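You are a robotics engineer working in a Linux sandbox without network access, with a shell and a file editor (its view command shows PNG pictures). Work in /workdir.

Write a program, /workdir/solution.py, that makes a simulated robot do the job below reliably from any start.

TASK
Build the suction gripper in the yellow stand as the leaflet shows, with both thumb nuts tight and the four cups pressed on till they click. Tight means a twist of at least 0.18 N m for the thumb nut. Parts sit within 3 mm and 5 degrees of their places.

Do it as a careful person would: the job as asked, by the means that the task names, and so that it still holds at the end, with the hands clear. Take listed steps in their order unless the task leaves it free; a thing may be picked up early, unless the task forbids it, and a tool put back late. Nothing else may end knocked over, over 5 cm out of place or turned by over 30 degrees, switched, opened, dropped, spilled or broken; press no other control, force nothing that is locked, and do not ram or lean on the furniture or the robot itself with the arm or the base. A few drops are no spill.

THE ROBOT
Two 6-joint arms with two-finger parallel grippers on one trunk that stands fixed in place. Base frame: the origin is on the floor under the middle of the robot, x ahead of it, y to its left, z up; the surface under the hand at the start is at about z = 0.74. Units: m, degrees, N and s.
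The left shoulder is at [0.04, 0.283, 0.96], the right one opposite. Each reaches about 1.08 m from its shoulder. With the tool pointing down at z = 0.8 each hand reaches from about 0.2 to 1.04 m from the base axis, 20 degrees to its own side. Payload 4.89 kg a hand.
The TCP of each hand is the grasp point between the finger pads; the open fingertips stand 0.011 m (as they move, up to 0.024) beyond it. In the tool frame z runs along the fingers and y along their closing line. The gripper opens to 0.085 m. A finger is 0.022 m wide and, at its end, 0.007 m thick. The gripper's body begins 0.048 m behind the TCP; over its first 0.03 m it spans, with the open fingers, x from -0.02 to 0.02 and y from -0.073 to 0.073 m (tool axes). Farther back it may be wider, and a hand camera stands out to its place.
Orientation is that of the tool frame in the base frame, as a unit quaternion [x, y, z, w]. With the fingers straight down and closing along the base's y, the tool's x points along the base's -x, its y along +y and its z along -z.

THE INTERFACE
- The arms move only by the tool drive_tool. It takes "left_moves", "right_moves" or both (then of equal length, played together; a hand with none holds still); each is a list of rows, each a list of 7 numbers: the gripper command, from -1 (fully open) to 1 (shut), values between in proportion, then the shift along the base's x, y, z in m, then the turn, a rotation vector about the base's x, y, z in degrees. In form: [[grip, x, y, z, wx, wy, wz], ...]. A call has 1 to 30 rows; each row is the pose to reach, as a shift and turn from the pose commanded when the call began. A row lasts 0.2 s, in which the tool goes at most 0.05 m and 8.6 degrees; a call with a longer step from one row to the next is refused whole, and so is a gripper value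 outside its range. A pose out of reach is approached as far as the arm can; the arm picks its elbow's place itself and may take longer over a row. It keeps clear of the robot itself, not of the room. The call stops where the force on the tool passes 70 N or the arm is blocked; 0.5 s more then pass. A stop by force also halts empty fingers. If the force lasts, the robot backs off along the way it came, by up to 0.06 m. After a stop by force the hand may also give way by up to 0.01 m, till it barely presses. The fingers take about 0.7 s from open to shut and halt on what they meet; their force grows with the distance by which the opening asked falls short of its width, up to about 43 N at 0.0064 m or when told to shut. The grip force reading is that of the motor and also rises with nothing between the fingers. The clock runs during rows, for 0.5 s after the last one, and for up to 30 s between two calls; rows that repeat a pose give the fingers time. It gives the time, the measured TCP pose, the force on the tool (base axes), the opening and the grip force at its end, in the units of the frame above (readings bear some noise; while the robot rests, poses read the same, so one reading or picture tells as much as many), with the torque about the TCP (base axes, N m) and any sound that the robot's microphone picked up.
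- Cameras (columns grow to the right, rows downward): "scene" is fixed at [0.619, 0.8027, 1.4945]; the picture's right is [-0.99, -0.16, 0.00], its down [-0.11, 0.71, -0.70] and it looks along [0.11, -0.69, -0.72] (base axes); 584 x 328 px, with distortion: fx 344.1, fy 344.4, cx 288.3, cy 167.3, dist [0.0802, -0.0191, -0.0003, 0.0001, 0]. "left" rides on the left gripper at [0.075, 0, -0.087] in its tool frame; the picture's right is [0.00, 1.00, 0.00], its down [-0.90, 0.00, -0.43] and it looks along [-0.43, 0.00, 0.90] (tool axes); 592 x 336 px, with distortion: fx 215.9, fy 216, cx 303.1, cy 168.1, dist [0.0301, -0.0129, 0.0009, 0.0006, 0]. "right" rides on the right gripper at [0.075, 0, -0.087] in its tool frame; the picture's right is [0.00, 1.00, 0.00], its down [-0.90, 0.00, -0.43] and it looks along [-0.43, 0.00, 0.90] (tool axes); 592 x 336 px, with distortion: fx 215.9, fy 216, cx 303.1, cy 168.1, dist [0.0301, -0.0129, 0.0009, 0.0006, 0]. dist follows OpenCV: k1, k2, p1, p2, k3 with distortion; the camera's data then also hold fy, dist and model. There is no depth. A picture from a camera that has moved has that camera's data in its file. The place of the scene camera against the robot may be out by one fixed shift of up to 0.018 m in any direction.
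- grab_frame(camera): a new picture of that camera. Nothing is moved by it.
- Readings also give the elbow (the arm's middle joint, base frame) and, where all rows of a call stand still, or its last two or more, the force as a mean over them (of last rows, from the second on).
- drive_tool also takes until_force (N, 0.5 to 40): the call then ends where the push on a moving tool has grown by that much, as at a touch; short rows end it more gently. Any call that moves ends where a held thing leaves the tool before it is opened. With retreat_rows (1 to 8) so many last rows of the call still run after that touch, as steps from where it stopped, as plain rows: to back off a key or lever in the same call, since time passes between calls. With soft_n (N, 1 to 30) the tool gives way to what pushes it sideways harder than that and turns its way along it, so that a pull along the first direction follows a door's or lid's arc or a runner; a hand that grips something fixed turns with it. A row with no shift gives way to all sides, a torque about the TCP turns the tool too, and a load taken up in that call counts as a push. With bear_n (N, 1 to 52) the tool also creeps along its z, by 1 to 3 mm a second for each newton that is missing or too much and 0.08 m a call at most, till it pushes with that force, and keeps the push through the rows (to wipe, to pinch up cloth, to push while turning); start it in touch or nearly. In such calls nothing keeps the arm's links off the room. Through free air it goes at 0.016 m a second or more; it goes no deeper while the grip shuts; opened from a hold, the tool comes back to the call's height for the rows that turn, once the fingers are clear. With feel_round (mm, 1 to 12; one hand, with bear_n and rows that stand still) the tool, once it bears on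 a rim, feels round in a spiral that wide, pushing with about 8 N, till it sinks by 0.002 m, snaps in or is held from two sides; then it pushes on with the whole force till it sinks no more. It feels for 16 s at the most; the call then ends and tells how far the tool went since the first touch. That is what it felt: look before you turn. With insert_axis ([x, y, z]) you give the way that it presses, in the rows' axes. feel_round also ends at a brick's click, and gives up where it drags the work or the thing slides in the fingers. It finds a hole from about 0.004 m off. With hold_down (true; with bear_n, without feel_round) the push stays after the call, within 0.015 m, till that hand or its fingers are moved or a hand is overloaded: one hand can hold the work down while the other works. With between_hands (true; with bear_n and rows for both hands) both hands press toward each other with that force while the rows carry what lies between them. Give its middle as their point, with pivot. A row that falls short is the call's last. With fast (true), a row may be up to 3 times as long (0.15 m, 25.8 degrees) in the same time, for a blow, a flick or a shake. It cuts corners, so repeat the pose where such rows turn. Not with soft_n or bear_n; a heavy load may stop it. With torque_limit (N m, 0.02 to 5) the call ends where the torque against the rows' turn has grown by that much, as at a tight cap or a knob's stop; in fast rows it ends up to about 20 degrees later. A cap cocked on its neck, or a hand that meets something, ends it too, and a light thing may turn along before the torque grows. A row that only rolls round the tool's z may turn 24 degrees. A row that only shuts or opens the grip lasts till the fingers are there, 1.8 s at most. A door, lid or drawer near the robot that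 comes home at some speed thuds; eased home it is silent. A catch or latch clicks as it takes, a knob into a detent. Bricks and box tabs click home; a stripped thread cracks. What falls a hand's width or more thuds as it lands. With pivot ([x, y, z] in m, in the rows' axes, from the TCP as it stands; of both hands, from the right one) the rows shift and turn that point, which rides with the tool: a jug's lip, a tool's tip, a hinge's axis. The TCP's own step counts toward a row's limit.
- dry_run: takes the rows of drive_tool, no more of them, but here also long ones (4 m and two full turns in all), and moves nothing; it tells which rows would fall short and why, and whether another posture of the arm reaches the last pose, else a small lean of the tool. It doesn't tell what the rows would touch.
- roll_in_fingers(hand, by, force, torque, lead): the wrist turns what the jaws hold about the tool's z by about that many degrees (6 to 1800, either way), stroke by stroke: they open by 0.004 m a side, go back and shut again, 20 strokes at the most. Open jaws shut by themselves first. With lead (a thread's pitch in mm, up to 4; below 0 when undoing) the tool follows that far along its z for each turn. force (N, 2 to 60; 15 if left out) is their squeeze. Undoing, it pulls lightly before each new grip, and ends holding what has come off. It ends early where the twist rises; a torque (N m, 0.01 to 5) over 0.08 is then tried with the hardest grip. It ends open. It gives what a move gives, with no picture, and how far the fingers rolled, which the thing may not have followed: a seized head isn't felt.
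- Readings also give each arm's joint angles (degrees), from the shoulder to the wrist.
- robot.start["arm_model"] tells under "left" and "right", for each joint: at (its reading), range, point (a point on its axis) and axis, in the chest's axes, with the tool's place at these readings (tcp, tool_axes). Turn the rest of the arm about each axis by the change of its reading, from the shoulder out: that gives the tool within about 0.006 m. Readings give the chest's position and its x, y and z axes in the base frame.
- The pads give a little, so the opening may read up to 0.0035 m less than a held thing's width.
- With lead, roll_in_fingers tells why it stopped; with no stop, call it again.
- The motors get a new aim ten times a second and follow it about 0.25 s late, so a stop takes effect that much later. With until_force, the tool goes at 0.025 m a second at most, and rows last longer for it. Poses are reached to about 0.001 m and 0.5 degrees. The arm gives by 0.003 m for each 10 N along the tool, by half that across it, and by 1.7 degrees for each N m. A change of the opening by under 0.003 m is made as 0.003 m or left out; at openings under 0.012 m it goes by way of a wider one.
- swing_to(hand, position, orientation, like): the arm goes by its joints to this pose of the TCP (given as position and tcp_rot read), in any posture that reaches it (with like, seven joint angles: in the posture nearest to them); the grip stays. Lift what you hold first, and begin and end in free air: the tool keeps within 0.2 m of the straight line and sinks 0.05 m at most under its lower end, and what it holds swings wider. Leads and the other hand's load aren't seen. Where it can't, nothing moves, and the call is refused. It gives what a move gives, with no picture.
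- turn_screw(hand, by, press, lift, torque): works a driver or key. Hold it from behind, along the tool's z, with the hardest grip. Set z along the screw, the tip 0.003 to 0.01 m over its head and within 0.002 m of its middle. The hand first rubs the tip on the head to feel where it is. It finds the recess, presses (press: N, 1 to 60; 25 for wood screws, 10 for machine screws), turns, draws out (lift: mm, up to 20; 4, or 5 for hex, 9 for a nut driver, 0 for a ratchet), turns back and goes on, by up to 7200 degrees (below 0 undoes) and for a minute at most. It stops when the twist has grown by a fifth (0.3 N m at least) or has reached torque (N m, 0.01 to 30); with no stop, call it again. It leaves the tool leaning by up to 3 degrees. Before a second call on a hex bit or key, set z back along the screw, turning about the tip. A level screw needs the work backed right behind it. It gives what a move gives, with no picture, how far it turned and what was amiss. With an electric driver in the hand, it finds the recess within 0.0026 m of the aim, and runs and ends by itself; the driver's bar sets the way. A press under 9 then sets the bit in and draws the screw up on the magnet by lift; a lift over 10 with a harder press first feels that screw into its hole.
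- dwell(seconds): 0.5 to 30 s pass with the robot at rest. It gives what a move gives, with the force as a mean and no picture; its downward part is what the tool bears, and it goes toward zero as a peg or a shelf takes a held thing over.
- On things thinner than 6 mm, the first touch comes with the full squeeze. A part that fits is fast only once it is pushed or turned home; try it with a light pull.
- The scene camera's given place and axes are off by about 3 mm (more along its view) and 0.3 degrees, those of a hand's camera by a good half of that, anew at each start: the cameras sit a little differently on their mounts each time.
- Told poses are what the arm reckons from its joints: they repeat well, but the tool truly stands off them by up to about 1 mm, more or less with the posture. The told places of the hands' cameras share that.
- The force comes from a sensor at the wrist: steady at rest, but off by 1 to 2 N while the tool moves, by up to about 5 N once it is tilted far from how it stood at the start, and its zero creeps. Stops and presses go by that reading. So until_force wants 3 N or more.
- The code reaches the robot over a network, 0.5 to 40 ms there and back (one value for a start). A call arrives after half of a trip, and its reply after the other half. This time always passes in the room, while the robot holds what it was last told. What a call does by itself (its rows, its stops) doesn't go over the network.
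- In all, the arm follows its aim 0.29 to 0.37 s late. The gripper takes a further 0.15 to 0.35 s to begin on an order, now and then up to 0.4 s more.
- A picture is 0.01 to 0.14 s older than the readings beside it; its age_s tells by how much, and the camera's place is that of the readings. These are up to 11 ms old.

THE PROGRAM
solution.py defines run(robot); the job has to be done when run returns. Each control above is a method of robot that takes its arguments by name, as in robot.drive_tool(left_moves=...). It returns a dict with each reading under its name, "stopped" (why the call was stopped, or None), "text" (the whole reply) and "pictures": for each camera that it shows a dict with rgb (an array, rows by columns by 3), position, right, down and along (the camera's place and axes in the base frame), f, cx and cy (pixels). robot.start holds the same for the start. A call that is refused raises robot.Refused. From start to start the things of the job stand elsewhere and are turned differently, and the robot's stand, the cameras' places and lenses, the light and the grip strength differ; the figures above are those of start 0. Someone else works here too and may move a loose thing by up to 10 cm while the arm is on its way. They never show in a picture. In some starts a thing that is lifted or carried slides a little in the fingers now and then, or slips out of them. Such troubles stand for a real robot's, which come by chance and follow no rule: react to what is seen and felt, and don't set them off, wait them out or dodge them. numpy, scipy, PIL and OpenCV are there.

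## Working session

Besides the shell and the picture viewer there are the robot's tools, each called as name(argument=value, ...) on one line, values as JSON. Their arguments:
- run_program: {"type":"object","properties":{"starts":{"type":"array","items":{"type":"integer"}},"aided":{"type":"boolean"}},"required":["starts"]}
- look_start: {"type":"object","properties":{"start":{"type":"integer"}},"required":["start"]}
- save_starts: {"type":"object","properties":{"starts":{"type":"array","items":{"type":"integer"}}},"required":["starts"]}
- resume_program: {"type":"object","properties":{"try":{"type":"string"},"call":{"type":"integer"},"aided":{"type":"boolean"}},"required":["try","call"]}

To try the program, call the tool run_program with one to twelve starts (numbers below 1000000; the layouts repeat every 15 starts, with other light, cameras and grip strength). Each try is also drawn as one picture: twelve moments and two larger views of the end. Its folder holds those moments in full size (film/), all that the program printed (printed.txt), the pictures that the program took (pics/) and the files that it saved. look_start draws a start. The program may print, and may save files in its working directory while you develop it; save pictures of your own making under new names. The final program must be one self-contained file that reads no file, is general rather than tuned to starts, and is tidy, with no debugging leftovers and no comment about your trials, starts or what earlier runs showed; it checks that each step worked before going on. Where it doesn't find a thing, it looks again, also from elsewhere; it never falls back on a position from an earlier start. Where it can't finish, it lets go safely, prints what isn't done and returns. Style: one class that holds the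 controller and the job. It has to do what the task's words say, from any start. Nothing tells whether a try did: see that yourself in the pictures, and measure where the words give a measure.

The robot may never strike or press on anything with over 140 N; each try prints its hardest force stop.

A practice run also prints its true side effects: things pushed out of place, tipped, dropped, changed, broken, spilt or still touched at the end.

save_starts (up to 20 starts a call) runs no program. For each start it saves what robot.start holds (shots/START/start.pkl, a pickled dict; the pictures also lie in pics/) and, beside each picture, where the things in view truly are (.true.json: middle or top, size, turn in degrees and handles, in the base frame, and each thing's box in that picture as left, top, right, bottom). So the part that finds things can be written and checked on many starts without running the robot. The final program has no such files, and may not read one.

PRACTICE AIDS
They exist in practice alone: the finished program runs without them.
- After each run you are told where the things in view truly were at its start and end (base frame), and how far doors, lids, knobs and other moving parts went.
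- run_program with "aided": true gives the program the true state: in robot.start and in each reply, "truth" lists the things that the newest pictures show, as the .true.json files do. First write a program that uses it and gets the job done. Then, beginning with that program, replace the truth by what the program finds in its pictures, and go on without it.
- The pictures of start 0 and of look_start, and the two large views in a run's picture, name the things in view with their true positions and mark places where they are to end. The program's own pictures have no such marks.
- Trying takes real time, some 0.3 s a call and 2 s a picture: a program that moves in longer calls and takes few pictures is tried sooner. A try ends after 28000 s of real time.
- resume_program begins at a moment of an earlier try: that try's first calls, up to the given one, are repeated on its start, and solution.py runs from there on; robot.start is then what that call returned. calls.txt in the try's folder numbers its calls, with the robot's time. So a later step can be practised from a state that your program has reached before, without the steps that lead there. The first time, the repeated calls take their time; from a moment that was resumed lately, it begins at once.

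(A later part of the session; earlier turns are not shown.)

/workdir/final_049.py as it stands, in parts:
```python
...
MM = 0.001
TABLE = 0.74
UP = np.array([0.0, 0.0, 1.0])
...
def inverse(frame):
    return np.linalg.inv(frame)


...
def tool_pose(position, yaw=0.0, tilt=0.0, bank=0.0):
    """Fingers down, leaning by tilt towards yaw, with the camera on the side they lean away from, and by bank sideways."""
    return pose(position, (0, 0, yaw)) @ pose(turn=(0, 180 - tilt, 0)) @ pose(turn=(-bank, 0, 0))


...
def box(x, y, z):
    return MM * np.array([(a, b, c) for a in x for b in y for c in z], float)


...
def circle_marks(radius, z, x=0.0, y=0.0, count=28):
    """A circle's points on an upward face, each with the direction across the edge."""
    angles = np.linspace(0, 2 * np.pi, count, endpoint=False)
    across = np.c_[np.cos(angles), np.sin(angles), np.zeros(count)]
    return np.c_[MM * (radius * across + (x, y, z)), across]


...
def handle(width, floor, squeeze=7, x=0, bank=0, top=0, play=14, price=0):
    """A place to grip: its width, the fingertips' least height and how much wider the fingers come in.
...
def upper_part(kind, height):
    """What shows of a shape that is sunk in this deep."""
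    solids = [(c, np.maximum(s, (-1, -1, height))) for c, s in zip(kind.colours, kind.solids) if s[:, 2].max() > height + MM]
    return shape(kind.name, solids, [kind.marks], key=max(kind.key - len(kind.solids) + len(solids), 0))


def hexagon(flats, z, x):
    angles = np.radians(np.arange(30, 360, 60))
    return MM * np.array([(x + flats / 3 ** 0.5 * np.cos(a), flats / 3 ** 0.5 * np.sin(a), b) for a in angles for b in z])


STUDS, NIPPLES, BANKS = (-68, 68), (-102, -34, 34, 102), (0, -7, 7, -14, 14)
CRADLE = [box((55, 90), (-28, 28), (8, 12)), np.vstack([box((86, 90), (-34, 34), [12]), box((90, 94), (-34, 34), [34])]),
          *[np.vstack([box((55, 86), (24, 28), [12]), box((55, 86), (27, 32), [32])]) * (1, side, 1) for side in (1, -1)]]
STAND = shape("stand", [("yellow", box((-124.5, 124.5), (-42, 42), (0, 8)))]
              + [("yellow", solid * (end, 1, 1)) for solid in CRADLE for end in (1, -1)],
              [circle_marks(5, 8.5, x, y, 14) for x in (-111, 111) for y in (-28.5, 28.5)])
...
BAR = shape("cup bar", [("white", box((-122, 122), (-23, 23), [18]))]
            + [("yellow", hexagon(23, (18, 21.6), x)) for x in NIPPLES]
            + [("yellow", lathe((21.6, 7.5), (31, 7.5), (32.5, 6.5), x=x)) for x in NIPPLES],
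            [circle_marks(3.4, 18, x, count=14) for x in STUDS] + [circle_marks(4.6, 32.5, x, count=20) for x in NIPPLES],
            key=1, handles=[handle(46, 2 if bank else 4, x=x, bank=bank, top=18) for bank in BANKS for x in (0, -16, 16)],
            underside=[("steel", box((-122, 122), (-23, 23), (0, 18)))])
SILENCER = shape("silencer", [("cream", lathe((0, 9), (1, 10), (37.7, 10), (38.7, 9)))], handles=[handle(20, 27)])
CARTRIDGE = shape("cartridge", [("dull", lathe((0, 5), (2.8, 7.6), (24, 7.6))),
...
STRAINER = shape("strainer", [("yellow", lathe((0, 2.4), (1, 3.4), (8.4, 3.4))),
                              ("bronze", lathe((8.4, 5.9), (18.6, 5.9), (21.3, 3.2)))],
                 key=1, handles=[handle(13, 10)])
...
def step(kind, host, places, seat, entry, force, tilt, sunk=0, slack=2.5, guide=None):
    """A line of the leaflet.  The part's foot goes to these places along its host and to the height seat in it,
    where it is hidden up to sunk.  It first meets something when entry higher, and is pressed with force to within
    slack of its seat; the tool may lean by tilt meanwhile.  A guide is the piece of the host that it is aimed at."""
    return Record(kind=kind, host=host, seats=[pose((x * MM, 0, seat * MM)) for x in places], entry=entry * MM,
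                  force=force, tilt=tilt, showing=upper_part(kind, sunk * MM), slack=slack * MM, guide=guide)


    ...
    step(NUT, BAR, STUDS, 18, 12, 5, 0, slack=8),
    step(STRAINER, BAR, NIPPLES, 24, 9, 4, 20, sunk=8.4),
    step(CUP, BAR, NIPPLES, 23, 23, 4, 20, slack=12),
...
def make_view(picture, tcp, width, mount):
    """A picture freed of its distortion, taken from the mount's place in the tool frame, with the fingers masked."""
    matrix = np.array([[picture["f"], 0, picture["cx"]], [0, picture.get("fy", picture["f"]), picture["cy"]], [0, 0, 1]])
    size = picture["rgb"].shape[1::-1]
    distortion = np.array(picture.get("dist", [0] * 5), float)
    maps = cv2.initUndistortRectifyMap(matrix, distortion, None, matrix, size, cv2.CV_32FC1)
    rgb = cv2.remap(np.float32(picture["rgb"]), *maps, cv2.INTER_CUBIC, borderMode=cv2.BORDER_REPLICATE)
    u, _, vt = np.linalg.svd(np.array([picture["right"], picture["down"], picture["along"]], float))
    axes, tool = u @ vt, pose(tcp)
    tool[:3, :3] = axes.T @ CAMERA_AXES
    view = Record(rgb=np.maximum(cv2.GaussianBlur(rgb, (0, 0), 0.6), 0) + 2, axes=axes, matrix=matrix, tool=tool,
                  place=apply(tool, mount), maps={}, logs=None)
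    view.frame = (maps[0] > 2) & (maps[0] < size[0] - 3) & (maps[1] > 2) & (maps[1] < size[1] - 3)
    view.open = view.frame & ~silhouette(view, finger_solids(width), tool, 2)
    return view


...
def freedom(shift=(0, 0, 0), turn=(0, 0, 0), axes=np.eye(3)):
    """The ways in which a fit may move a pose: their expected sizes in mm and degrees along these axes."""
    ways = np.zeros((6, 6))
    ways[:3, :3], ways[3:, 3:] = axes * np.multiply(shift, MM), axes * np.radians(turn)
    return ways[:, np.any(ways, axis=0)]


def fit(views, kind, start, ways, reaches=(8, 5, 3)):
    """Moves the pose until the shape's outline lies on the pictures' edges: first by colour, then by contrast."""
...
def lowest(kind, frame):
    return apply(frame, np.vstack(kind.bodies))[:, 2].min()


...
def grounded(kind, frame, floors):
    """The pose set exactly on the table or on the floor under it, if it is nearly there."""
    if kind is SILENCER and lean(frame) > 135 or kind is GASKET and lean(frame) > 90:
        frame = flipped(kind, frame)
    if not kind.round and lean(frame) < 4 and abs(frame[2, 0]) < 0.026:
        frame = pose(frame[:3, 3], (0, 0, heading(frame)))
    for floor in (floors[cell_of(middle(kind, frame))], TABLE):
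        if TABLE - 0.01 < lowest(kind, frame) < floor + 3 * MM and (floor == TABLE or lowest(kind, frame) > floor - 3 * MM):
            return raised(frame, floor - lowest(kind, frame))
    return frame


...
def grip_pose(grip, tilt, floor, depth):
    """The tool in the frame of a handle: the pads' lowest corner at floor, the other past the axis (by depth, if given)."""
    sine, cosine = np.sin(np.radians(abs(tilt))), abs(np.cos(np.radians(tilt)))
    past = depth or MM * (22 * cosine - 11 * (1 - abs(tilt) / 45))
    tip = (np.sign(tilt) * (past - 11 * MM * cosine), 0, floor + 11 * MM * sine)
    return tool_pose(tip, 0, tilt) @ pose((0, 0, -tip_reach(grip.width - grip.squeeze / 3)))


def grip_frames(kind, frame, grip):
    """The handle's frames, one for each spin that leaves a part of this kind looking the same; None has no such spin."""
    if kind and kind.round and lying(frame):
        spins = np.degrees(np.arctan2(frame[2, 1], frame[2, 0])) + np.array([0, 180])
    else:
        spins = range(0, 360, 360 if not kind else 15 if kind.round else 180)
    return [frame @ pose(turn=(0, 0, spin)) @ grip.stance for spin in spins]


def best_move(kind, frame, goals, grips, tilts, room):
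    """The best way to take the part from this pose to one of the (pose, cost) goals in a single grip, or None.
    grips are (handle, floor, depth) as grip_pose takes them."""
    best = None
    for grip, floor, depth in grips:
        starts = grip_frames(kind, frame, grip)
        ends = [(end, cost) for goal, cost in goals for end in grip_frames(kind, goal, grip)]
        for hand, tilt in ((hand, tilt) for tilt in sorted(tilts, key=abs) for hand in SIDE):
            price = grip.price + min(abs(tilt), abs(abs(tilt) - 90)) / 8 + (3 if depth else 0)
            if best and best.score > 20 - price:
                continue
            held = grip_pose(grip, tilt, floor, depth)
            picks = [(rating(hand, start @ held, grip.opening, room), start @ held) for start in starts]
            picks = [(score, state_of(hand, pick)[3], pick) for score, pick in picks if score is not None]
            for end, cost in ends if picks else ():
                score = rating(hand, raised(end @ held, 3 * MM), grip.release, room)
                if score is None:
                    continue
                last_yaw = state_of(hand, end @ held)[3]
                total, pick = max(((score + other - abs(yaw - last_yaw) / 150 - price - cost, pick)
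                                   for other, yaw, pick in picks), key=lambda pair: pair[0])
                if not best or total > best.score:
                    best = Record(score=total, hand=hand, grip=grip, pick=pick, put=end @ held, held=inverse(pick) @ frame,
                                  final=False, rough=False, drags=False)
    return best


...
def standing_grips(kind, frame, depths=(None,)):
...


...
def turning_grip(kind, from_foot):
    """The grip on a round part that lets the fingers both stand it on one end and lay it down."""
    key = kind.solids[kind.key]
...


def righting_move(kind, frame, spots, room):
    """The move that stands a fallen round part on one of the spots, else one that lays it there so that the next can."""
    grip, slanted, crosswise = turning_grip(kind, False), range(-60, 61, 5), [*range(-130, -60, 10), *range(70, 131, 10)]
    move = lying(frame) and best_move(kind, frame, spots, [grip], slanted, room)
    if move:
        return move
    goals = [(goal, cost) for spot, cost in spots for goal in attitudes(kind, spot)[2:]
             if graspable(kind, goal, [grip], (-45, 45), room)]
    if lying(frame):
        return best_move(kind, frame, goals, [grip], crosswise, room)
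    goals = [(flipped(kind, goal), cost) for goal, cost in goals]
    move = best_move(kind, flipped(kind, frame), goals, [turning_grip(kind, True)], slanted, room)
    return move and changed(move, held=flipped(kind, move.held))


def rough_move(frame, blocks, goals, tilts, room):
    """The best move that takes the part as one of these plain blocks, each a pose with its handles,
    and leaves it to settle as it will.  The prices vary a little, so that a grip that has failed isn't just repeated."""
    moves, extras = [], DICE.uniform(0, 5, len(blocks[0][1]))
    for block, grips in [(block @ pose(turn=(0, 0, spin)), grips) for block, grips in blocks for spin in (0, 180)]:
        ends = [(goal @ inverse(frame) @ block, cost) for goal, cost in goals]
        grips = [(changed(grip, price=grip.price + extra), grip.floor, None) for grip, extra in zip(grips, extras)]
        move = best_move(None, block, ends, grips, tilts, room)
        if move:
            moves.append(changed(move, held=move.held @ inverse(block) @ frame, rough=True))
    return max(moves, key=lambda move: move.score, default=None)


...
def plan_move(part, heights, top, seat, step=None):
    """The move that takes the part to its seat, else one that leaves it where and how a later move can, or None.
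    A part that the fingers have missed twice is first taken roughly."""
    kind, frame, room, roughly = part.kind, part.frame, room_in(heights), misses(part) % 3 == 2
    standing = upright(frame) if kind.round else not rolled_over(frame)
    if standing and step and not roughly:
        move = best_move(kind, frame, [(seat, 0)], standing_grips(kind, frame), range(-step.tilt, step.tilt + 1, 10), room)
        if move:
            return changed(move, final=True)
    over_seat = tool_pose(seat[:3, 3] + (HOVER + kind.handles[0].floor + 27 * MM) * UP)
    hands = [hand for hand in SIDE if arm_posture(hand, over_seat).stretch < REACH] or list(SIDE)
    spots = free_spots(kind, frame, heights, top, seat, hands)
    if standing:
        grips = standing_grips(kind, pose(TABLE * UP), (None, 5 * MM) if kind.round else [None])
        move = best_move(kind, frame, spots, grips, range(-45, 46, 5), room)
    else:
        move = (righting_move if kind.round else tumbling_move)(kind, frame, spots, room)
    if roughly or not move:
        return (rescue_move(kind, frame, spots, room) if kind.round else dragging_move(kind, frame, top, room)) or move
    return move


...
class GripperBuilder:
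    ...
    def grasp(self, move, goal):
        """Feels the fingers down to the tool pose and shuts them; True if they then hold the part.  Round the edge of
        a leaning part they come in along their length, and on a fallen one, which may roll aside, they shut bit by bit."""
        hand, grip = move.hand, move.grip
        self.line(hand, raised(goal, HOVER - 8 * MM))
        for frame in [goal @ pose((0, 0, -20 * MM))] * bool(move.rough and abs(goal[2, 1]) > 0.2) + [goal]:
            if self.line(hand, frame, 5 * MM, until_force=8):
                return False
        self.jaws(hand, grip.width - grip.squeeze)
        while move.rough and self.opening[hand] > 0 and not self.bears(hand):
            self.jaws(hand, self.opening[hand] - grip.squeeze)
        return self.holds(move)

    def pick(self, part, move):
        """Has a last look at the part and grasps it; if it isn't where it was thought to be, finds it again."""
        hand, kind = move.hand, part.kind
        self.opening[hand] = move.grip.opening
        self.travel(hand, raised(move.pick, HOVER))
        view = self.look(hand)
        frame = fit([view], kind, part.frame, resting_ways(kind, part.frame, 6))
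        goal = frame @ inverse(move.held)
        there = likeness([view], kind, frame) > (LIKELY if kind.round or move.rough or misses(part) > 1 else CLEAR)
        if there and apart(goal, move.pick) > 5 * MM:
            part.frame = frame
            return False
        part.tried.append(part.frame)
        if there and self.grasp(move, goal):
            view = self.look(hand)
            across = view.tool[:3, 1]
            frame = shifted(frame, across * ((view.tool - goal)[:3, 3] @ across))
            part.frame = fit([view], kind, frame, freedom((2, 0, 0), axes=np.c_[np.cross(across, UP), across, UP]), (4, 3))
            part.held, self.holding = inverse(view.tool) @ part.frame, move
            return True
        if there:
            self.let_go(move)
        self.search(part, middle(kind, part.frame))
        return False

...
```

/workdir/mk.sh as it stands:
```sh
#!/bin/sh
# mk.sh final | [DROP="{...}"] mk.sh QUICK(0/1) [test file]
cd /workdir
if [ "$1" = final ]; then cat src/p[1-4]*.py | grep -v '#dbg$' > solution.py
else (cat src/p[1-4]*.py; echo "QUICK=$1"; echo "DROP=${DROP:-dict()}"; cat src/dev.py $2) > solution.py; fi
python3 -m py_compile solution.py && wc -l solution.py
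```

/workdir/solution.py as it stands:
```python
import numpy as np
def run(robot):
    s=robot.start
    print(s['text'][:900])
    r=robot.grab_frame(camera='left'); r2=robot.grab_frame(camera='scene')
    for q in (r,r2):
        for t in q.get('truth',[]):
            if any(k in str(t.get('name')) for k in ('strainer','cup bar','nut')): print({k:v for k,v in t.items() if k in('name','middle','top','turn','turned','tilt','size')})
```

```bash
cd /workdir && grep -v found runs/035_start222/log.txt | cut -c1-130 | awk '$1<190' | head -50; for f in runs/0[345]*/log.txt; do grep -v found $f | awk -v f=$f '/PLAN/{k=$3} k=="housing" && /pressed|FELT/{z=$5+0; if(z>1.8||$2=="FELT")print f, $0}' | cut -c1-110; done
```

```text
   48 spotted strainer 0.72 [1.043 -0.278 0.751] 0.00
   48 PLAN aside strainer stage left 19.7 (0.859 0.032 0.782 15 0_0)>(0.920 0.210 0.774 15 0_0)
   56 hover 0.68 [0.4 -0.5] 0.00
   60 grip 12.9 35.7 [0.5 -0.5 0.3]
   60 held 0.39 [0.7 0.2 0.3]
   63 in hand 0.42 [0.0 0.0 0.2] [0.0 0.0 0.0]
   69 put down [0.4 0.0 0.0]
   72 PLAN housing final left 18.3 (0.956 0.303 0.780 -59 0_0)>(0.851 0.009 0.792 -90 0_0)
   75 sight 0.77 [-0.9 0.7 0.0] [-0.2 0.0 0.1]
   78 hover 0.63 [0.2 -0.6] 0.05
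   84 grip 45.9 43.8 [-0.5 -0.2 0.7]
   84 held 0.53 [-0.5 -0.1 0.7]
   87 in hand 0.68 [0.0 0.0 -6.9] [0.1 0.0 0.3]
   92 pressed [0.7 -0.7 -0.9] (-0.60 -3.00 -1.40) True
   96 sits 0.52 [0.6 0.7 0.4]
   96 PLAN silencer final right 19.1 (0.775 -0.246 0.791 15 0_0)>(0.850 0.010 0.819 15 0_0)
  104 sight 0.63 [0.9 0.6 -0.2] [-0.0 0.0 -0.1]
  107 hover 0.00 [0.0 0.0] 0.00
  107 SEARCH silencer [0.775 -0.246 0.740]
  121 spotted silencer 0.65 [0.700 -0.240 0.759] 0.00
  121 PLAN silencer final right 19.0 (0.700 -0.240 0.791 15 0_0)>(0.851 0.011 0.819 15 0_0)
  125 sight 0.65 [0.0 -0.0 -0.1] [-0.0 0.1 0.1]
  128 hover 0.63 [0.6 0.2] 0.00
  133 grip 20 34.5 [0.3 -0.0 -0.3]
  133 held 0.66 [0.8 -0.4 -0.3]
  136 in hand 0.71 [0.0 0.0 0.1] [0.0 0.0 0.0]
  142 pressed [0.1 -0.1 -0.5] (0.90 -0.30 -0.40) True
  144 sits 0.60 [-0.2 -0.3 1.9]
  144 PLAN cartridge stage right 16.6 (1.027 -0.187 0.794 15 25_0)>(0.755 -0.021 0.794 15 25_0)
  147 hover 0.87 [1.1 0.6] 0.00
  154 grip 15.9 31.4 [0.0 0.4 1.0]
  154 held 0.76 [-1.0 -0.1 1.6]
  158 in hand 0.68 [0.0 0.0 0.9] [0.0 0.0 0.0]
  164 put down [0.1 -0.1 1.1]
  166 PLAN cartridge final left 19.1 (0.760 -0.020 0.791 -60 0_-0)>(0.851 0.045 0.819 -90 0_0)
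  173 sight 0.56 [-0.4 -0.7 -0.1] [-0.0 -0.0 -0.0]
  175 hover 0.72 [-1.7 -1.3] 0.00
  180 grip 15.5 37.7 [0.5 -0.3 -0.5]
  180 held 0.53 [0.9 -0.0 -0.5]
  183 INDUCED row 8/9 [0.850 0.043 0.865]
  184 LOST cartridge 9.20 False
  187 sits 0.84 [0.0 0.3 5.1]
  187 PLAN cartridge final left 19.0 (0.850 0.044 0.824 -90 0_0)>(0.850 0.044 0.819 -90 0_0)
  188 hover 0.67 [0.2 0.8] 0.00
runs/030_start215/log.txt   103 pressed [0.1 -1.4 2.5] (1.80 -3.70 -2.40) True
runs/035_start227/log.txt    74 pressed [-0.3 -0.9 7.3] (-1.10 -3.30 -4.10) False
runs/035_start227/log.txt    92 FELT [-0.4 -2.3 -1.3] (7.60 -4.20 -3.60) True 
runs/039_start304/log.txt    64 pressed [0.4 -0.4 5.3] (-1.50 -0.20 -1.60) False
runs/039_start304/log.txt    81 FELT [-0.6 0.7 3.2] (-3.20 -3.70 4.30) False 
runs/039_start311/log.txt    90 pressed [0.4 -1.4 3.3] (1.10 -2.50 -2.50) False
runs/039_start311/log.txt    94 FELT [-0.0 -2.3 -1.8] (0.50 0.40 -1.40) True : it sank and bears again, or is 
runs/047_start318/log.txt   101 pressed [-0.2 -0.9 2.5] (0.50 -0.50 -3.60) False
runs/047_start318/log.txt   106 FELT [0.7 -0.9 -0.6] (0.80 0.50 -2.40) True : it sank and bears again, or is h
runs/047_start319/log.txt    63 pressed [-0.1 -0.1 3.5] (0.80 0.90 -1.30) False
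runs/047_start319/log.txt    70 FELT [-0.0 2.7 -2.1] (0.30 0.10 -1.10) True : it sank and bears again, or is h
runs/047_start320/log.txt    87 pressed [-0.0 -2.1 2.4] (-0.10 -2.50 -1.10) True
```

```bash
cd /workdir && cp -r src src_old7 && cat > wrap.py <<'E'
import glob
files={f:open(f).read() for f in glob.glob('src/p[1-4]*.py')}
def sub(a,b):
    hit=[f for f,t in files.items() if a in t]
    assert len(hit)==1 and files[hit[0]].count(a)==1,(a,hit)
    files[hit[0]]=files[hit[0]].replace(a,b)
sub('"""Fingers down, leaning by tilt towards yaw, with the camera on the side they lean away from, and by bank sideways."""',
    '"""Fingers down, leaning by tilt towards yaw and by bank sideways; the camera is on the side they tilt from."""')
sub('''    solids = [(c, np.maximum(s, (-1, -1, height))) for c, s in zip(kind.colours, kind.solids) if s[:, 2].max() > height + MM]''',
    '''    solids = [(c, np.maximum(s, (-1, -1, height)))
              for c, s in zip(kind.colours, kind.solids) if s[:, 2].max() > height + MM]''')
sub('''    return MM * np.array([(x + flats / 3 ** 0.5 * np.cos(a), flats / 3 ** 0.5 * np.sin(a), b) for a in angles for b in z])''',
    '''    return MM * np.array([(x + flats / 3 ** 0.5 * np.cos(a), flats / 3 ** 0.5 * np.sin(a), b)
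                          for a in angles for b in z])''')
sub('''CRADLE = [box((55, 90), (-28, 28), (8, 12)), np.vstack([box((86, 90), (-34, 34), [12]), box((90, 94), (-34, 34), [34])]),
          *[np.vstack([box((55, 86), (24, 28), [12]), box((55, 86), (27, 32), [32])]) * (1, side, 1) for side in (1, -1)]]''',
'''CRADLE = [box((55, 90), (-28, 28), (8, 12)),
          np.vstack([box((86, 90), (-34, 34), [12]), box((90, 94), (-34, 34), [34])]),
          *[np.vstack([box((55, 86), (24, 28), [12]), box((55, 86), (27, 32), [32])]) * (1, side, 1)
            for side in (1, -1)]]''')
sub('''            [circle_marks(3.4, 18, x, count=14) for x in STUDS] + [circle_marks(4.6, 32.5, x, count=20) for x in NIPPLES],
            key=1, handles=[handle(46, 2 if bank else 4, x=x, bank=bank, top=18) for bank in BANKS for x in (0, -16, 16)],''',
'''            [circle_marks(3.4, 18, x, count=14) for x in STUDS]
            + [circle_marks(4.6, 32.5, x, count=20) for x in NIPPLES],
            key=1, handles=[handle(46, 2 if bank else 4, x=x, bank=bank, top=18)
                            for bank in BANKS for x in (0, -16, 16)],''')
sub('''    matrix = np.array([[picture["f"], 0, picture["cx"]], [0, picture.get("fy", picture["f"]), picture["cy"]], [0, 0, 1]])''',
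'''    matrix = np.array([[picture["f"], 0, picture["cx"]],
                       [0, picture.get("fy", picture["f"]), picture["cy"]],
                       [0, 0, 1]])''')
sub('''        if TABLE - 0.01 < lowest(kind, frame) < floor + 3 * MM and (floor == TABLE or lowest(kind, frame) > floor - 3 * MM):''',
'''        if (TABLE - 0.01 < lowest(kind, frame) < floor + 3 * MM
                and (floor == TABLE or lowest(kind, frame) > floor - 3 * MM)):''')
sub('''"""The tool in the frame of a handle: the pads' lowest corner at floor, the other past the axis (by depth, if given)."""''',
    '''"""The tool in a handle's frame: the pads' lowest corner at floor, the other past the axis (by depth if given)."""''')
sub('''"""The handle's frames, one for each spin that leaves a part of this kind looking the same; None has no such spin."""''',
    '''"""The handle's frames, one for each spin that leaves a part of this kind looking the same; just one for None."""''')
sub('''pick=pick, put=end @ held, held=inverse(pick) @ frame,
                                  final=False''','''pick=pick, put=end @ held,
                                  held=inverse(pick) @ frame, final=False''')
sub('''"""The move that stands a fallen round part on one of the spots, else one that lays it there so that the next can."""''',
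    '''"""The move that stands a fallen round part on one of the spots, else one that lays it there so the next can."""''')
sub('''    grip, slanted, crosswise = turning_grip(kind, False), range(-60, 61, 5), [*range(-130, -60, 10), *range(70, 131, 10)]''',
'''    grip = turning_grip(kind, False)
    slanted, crosswise = range(-60, 61, 5), [*range(-130, -60, 10), *range(70, 131, 10)]''')
sub('''The prices vary a little, so that a grip that has failed isn't just repeated."""''','''The prices vary a little, so that a failed grip isn't just repeated."""''')
sub('''        move = best_move(kind, frame, [(seat, 0)], standing_grips(kind, frame), range(-step.tilt, step.tilt + 1, 10), room)''',
'''        move = best_move(kind, frame, [(seat, 0)], standing_grips(kind, frame),
                         range(-step.tilt, step.tilt + 1, 10), room)''')
sub('''        """Feels the fingers down to the tool pose and shuts them; True if they then hold the part.  Round the edge of
        a leaning part they come in along their length, and on a fallen one, which may roll aside, they shut bit by bit."""''',
'''        """Feels the fingers down to the tool pose and shuts them; True if they then hold the part.
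        Round the edge of a leaning part they come in along their length, and on a fallen one, which may roll aside,
        they shut bit by bit."""''')
sub('''            part.frame = fit([view], kind, frame, freedom((2, 0, 0), axes=np.c_[np.cross(across, UP), across, UP]), (4, 3))''',
'''            ways = freedom((2, 0, 0), axes=np.c_[np.cross(across, UP), across, UP])
            part.frame = fit([view], kind, frame, ways, (4, 3))''')
sub('step(STRAINER, BAR, NIPPLES, 24, 9, 4, 20, sunk=8.4),','step(STRAINER, BAR, NIPPLES, 24, 9, 4, 20, sunk=8.4, slack=4),')
for f,t in files.items(): open(f,'w').write(t)
E
python3 wrap.py && ./mk.sh final && awk 'length>120{print FNR": "length}' solution.py; python3 - <<'E'
import ast,difflib
def norm(f):
    t=ast.parse(open(f).read())
    for n in ast.walk(t):
        if isinstance(n,(ast.FunctionDef,ast.ClassDef,ast.Module)) and ast.get_docstring(n): n.body=n.body[1:] or [ast.Pass()]
    return ast.unparse(t).splitlines()
for l in difflib.unified_diff(norm('final_049.py'),norm('solution.py'),n=0,lineterm=''):
    if l[0] in '+-': print(l[:1], l[1:].strip()[:170] if 'LEAFLET' not in l else l[l.index('step(STRAINER'):][:90])
E
python3 -c "import solution" && wc -l solution.py
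```

```text
1513 solution.py
- --
+ ++
- step(STRAINER, BAR, NIPPLES, 24, 9, 4, 20, sunk=8.4), step(CUP, BAR, NIPPLES, 23, 23, 4, 2
+ step(STRAINER, BAR, NIPPLES, 24, 9, 4, 20, sunk=8.4, slack=4), step(CUP, BAR, NIPPLES, 23,
- grip, slanted, crosswise = (turning_grip(kind, False), range(-60, 61, 5), [*range(-130, -60, 10), *range(70, 131, 10)])
+ grip = turning_grip(kind, False)
+ slanted, crosswise = (range(-60, 61, 5), [*range(-130, -60, 10), *range(70, 131, 10)])
- part.frame = fit([view], kind, frame, freedom((2, 0, 0), axes=np.c_[np.cross(across, UP), across, UP]), (4, 3))
+ ways = freedom((2, 0, 0), axes=np.c_[np.cross(across, UP), across, UP])
+ part.frame = fit([view], kind, frame, ways, (4, 3))
1513 solution.py
```

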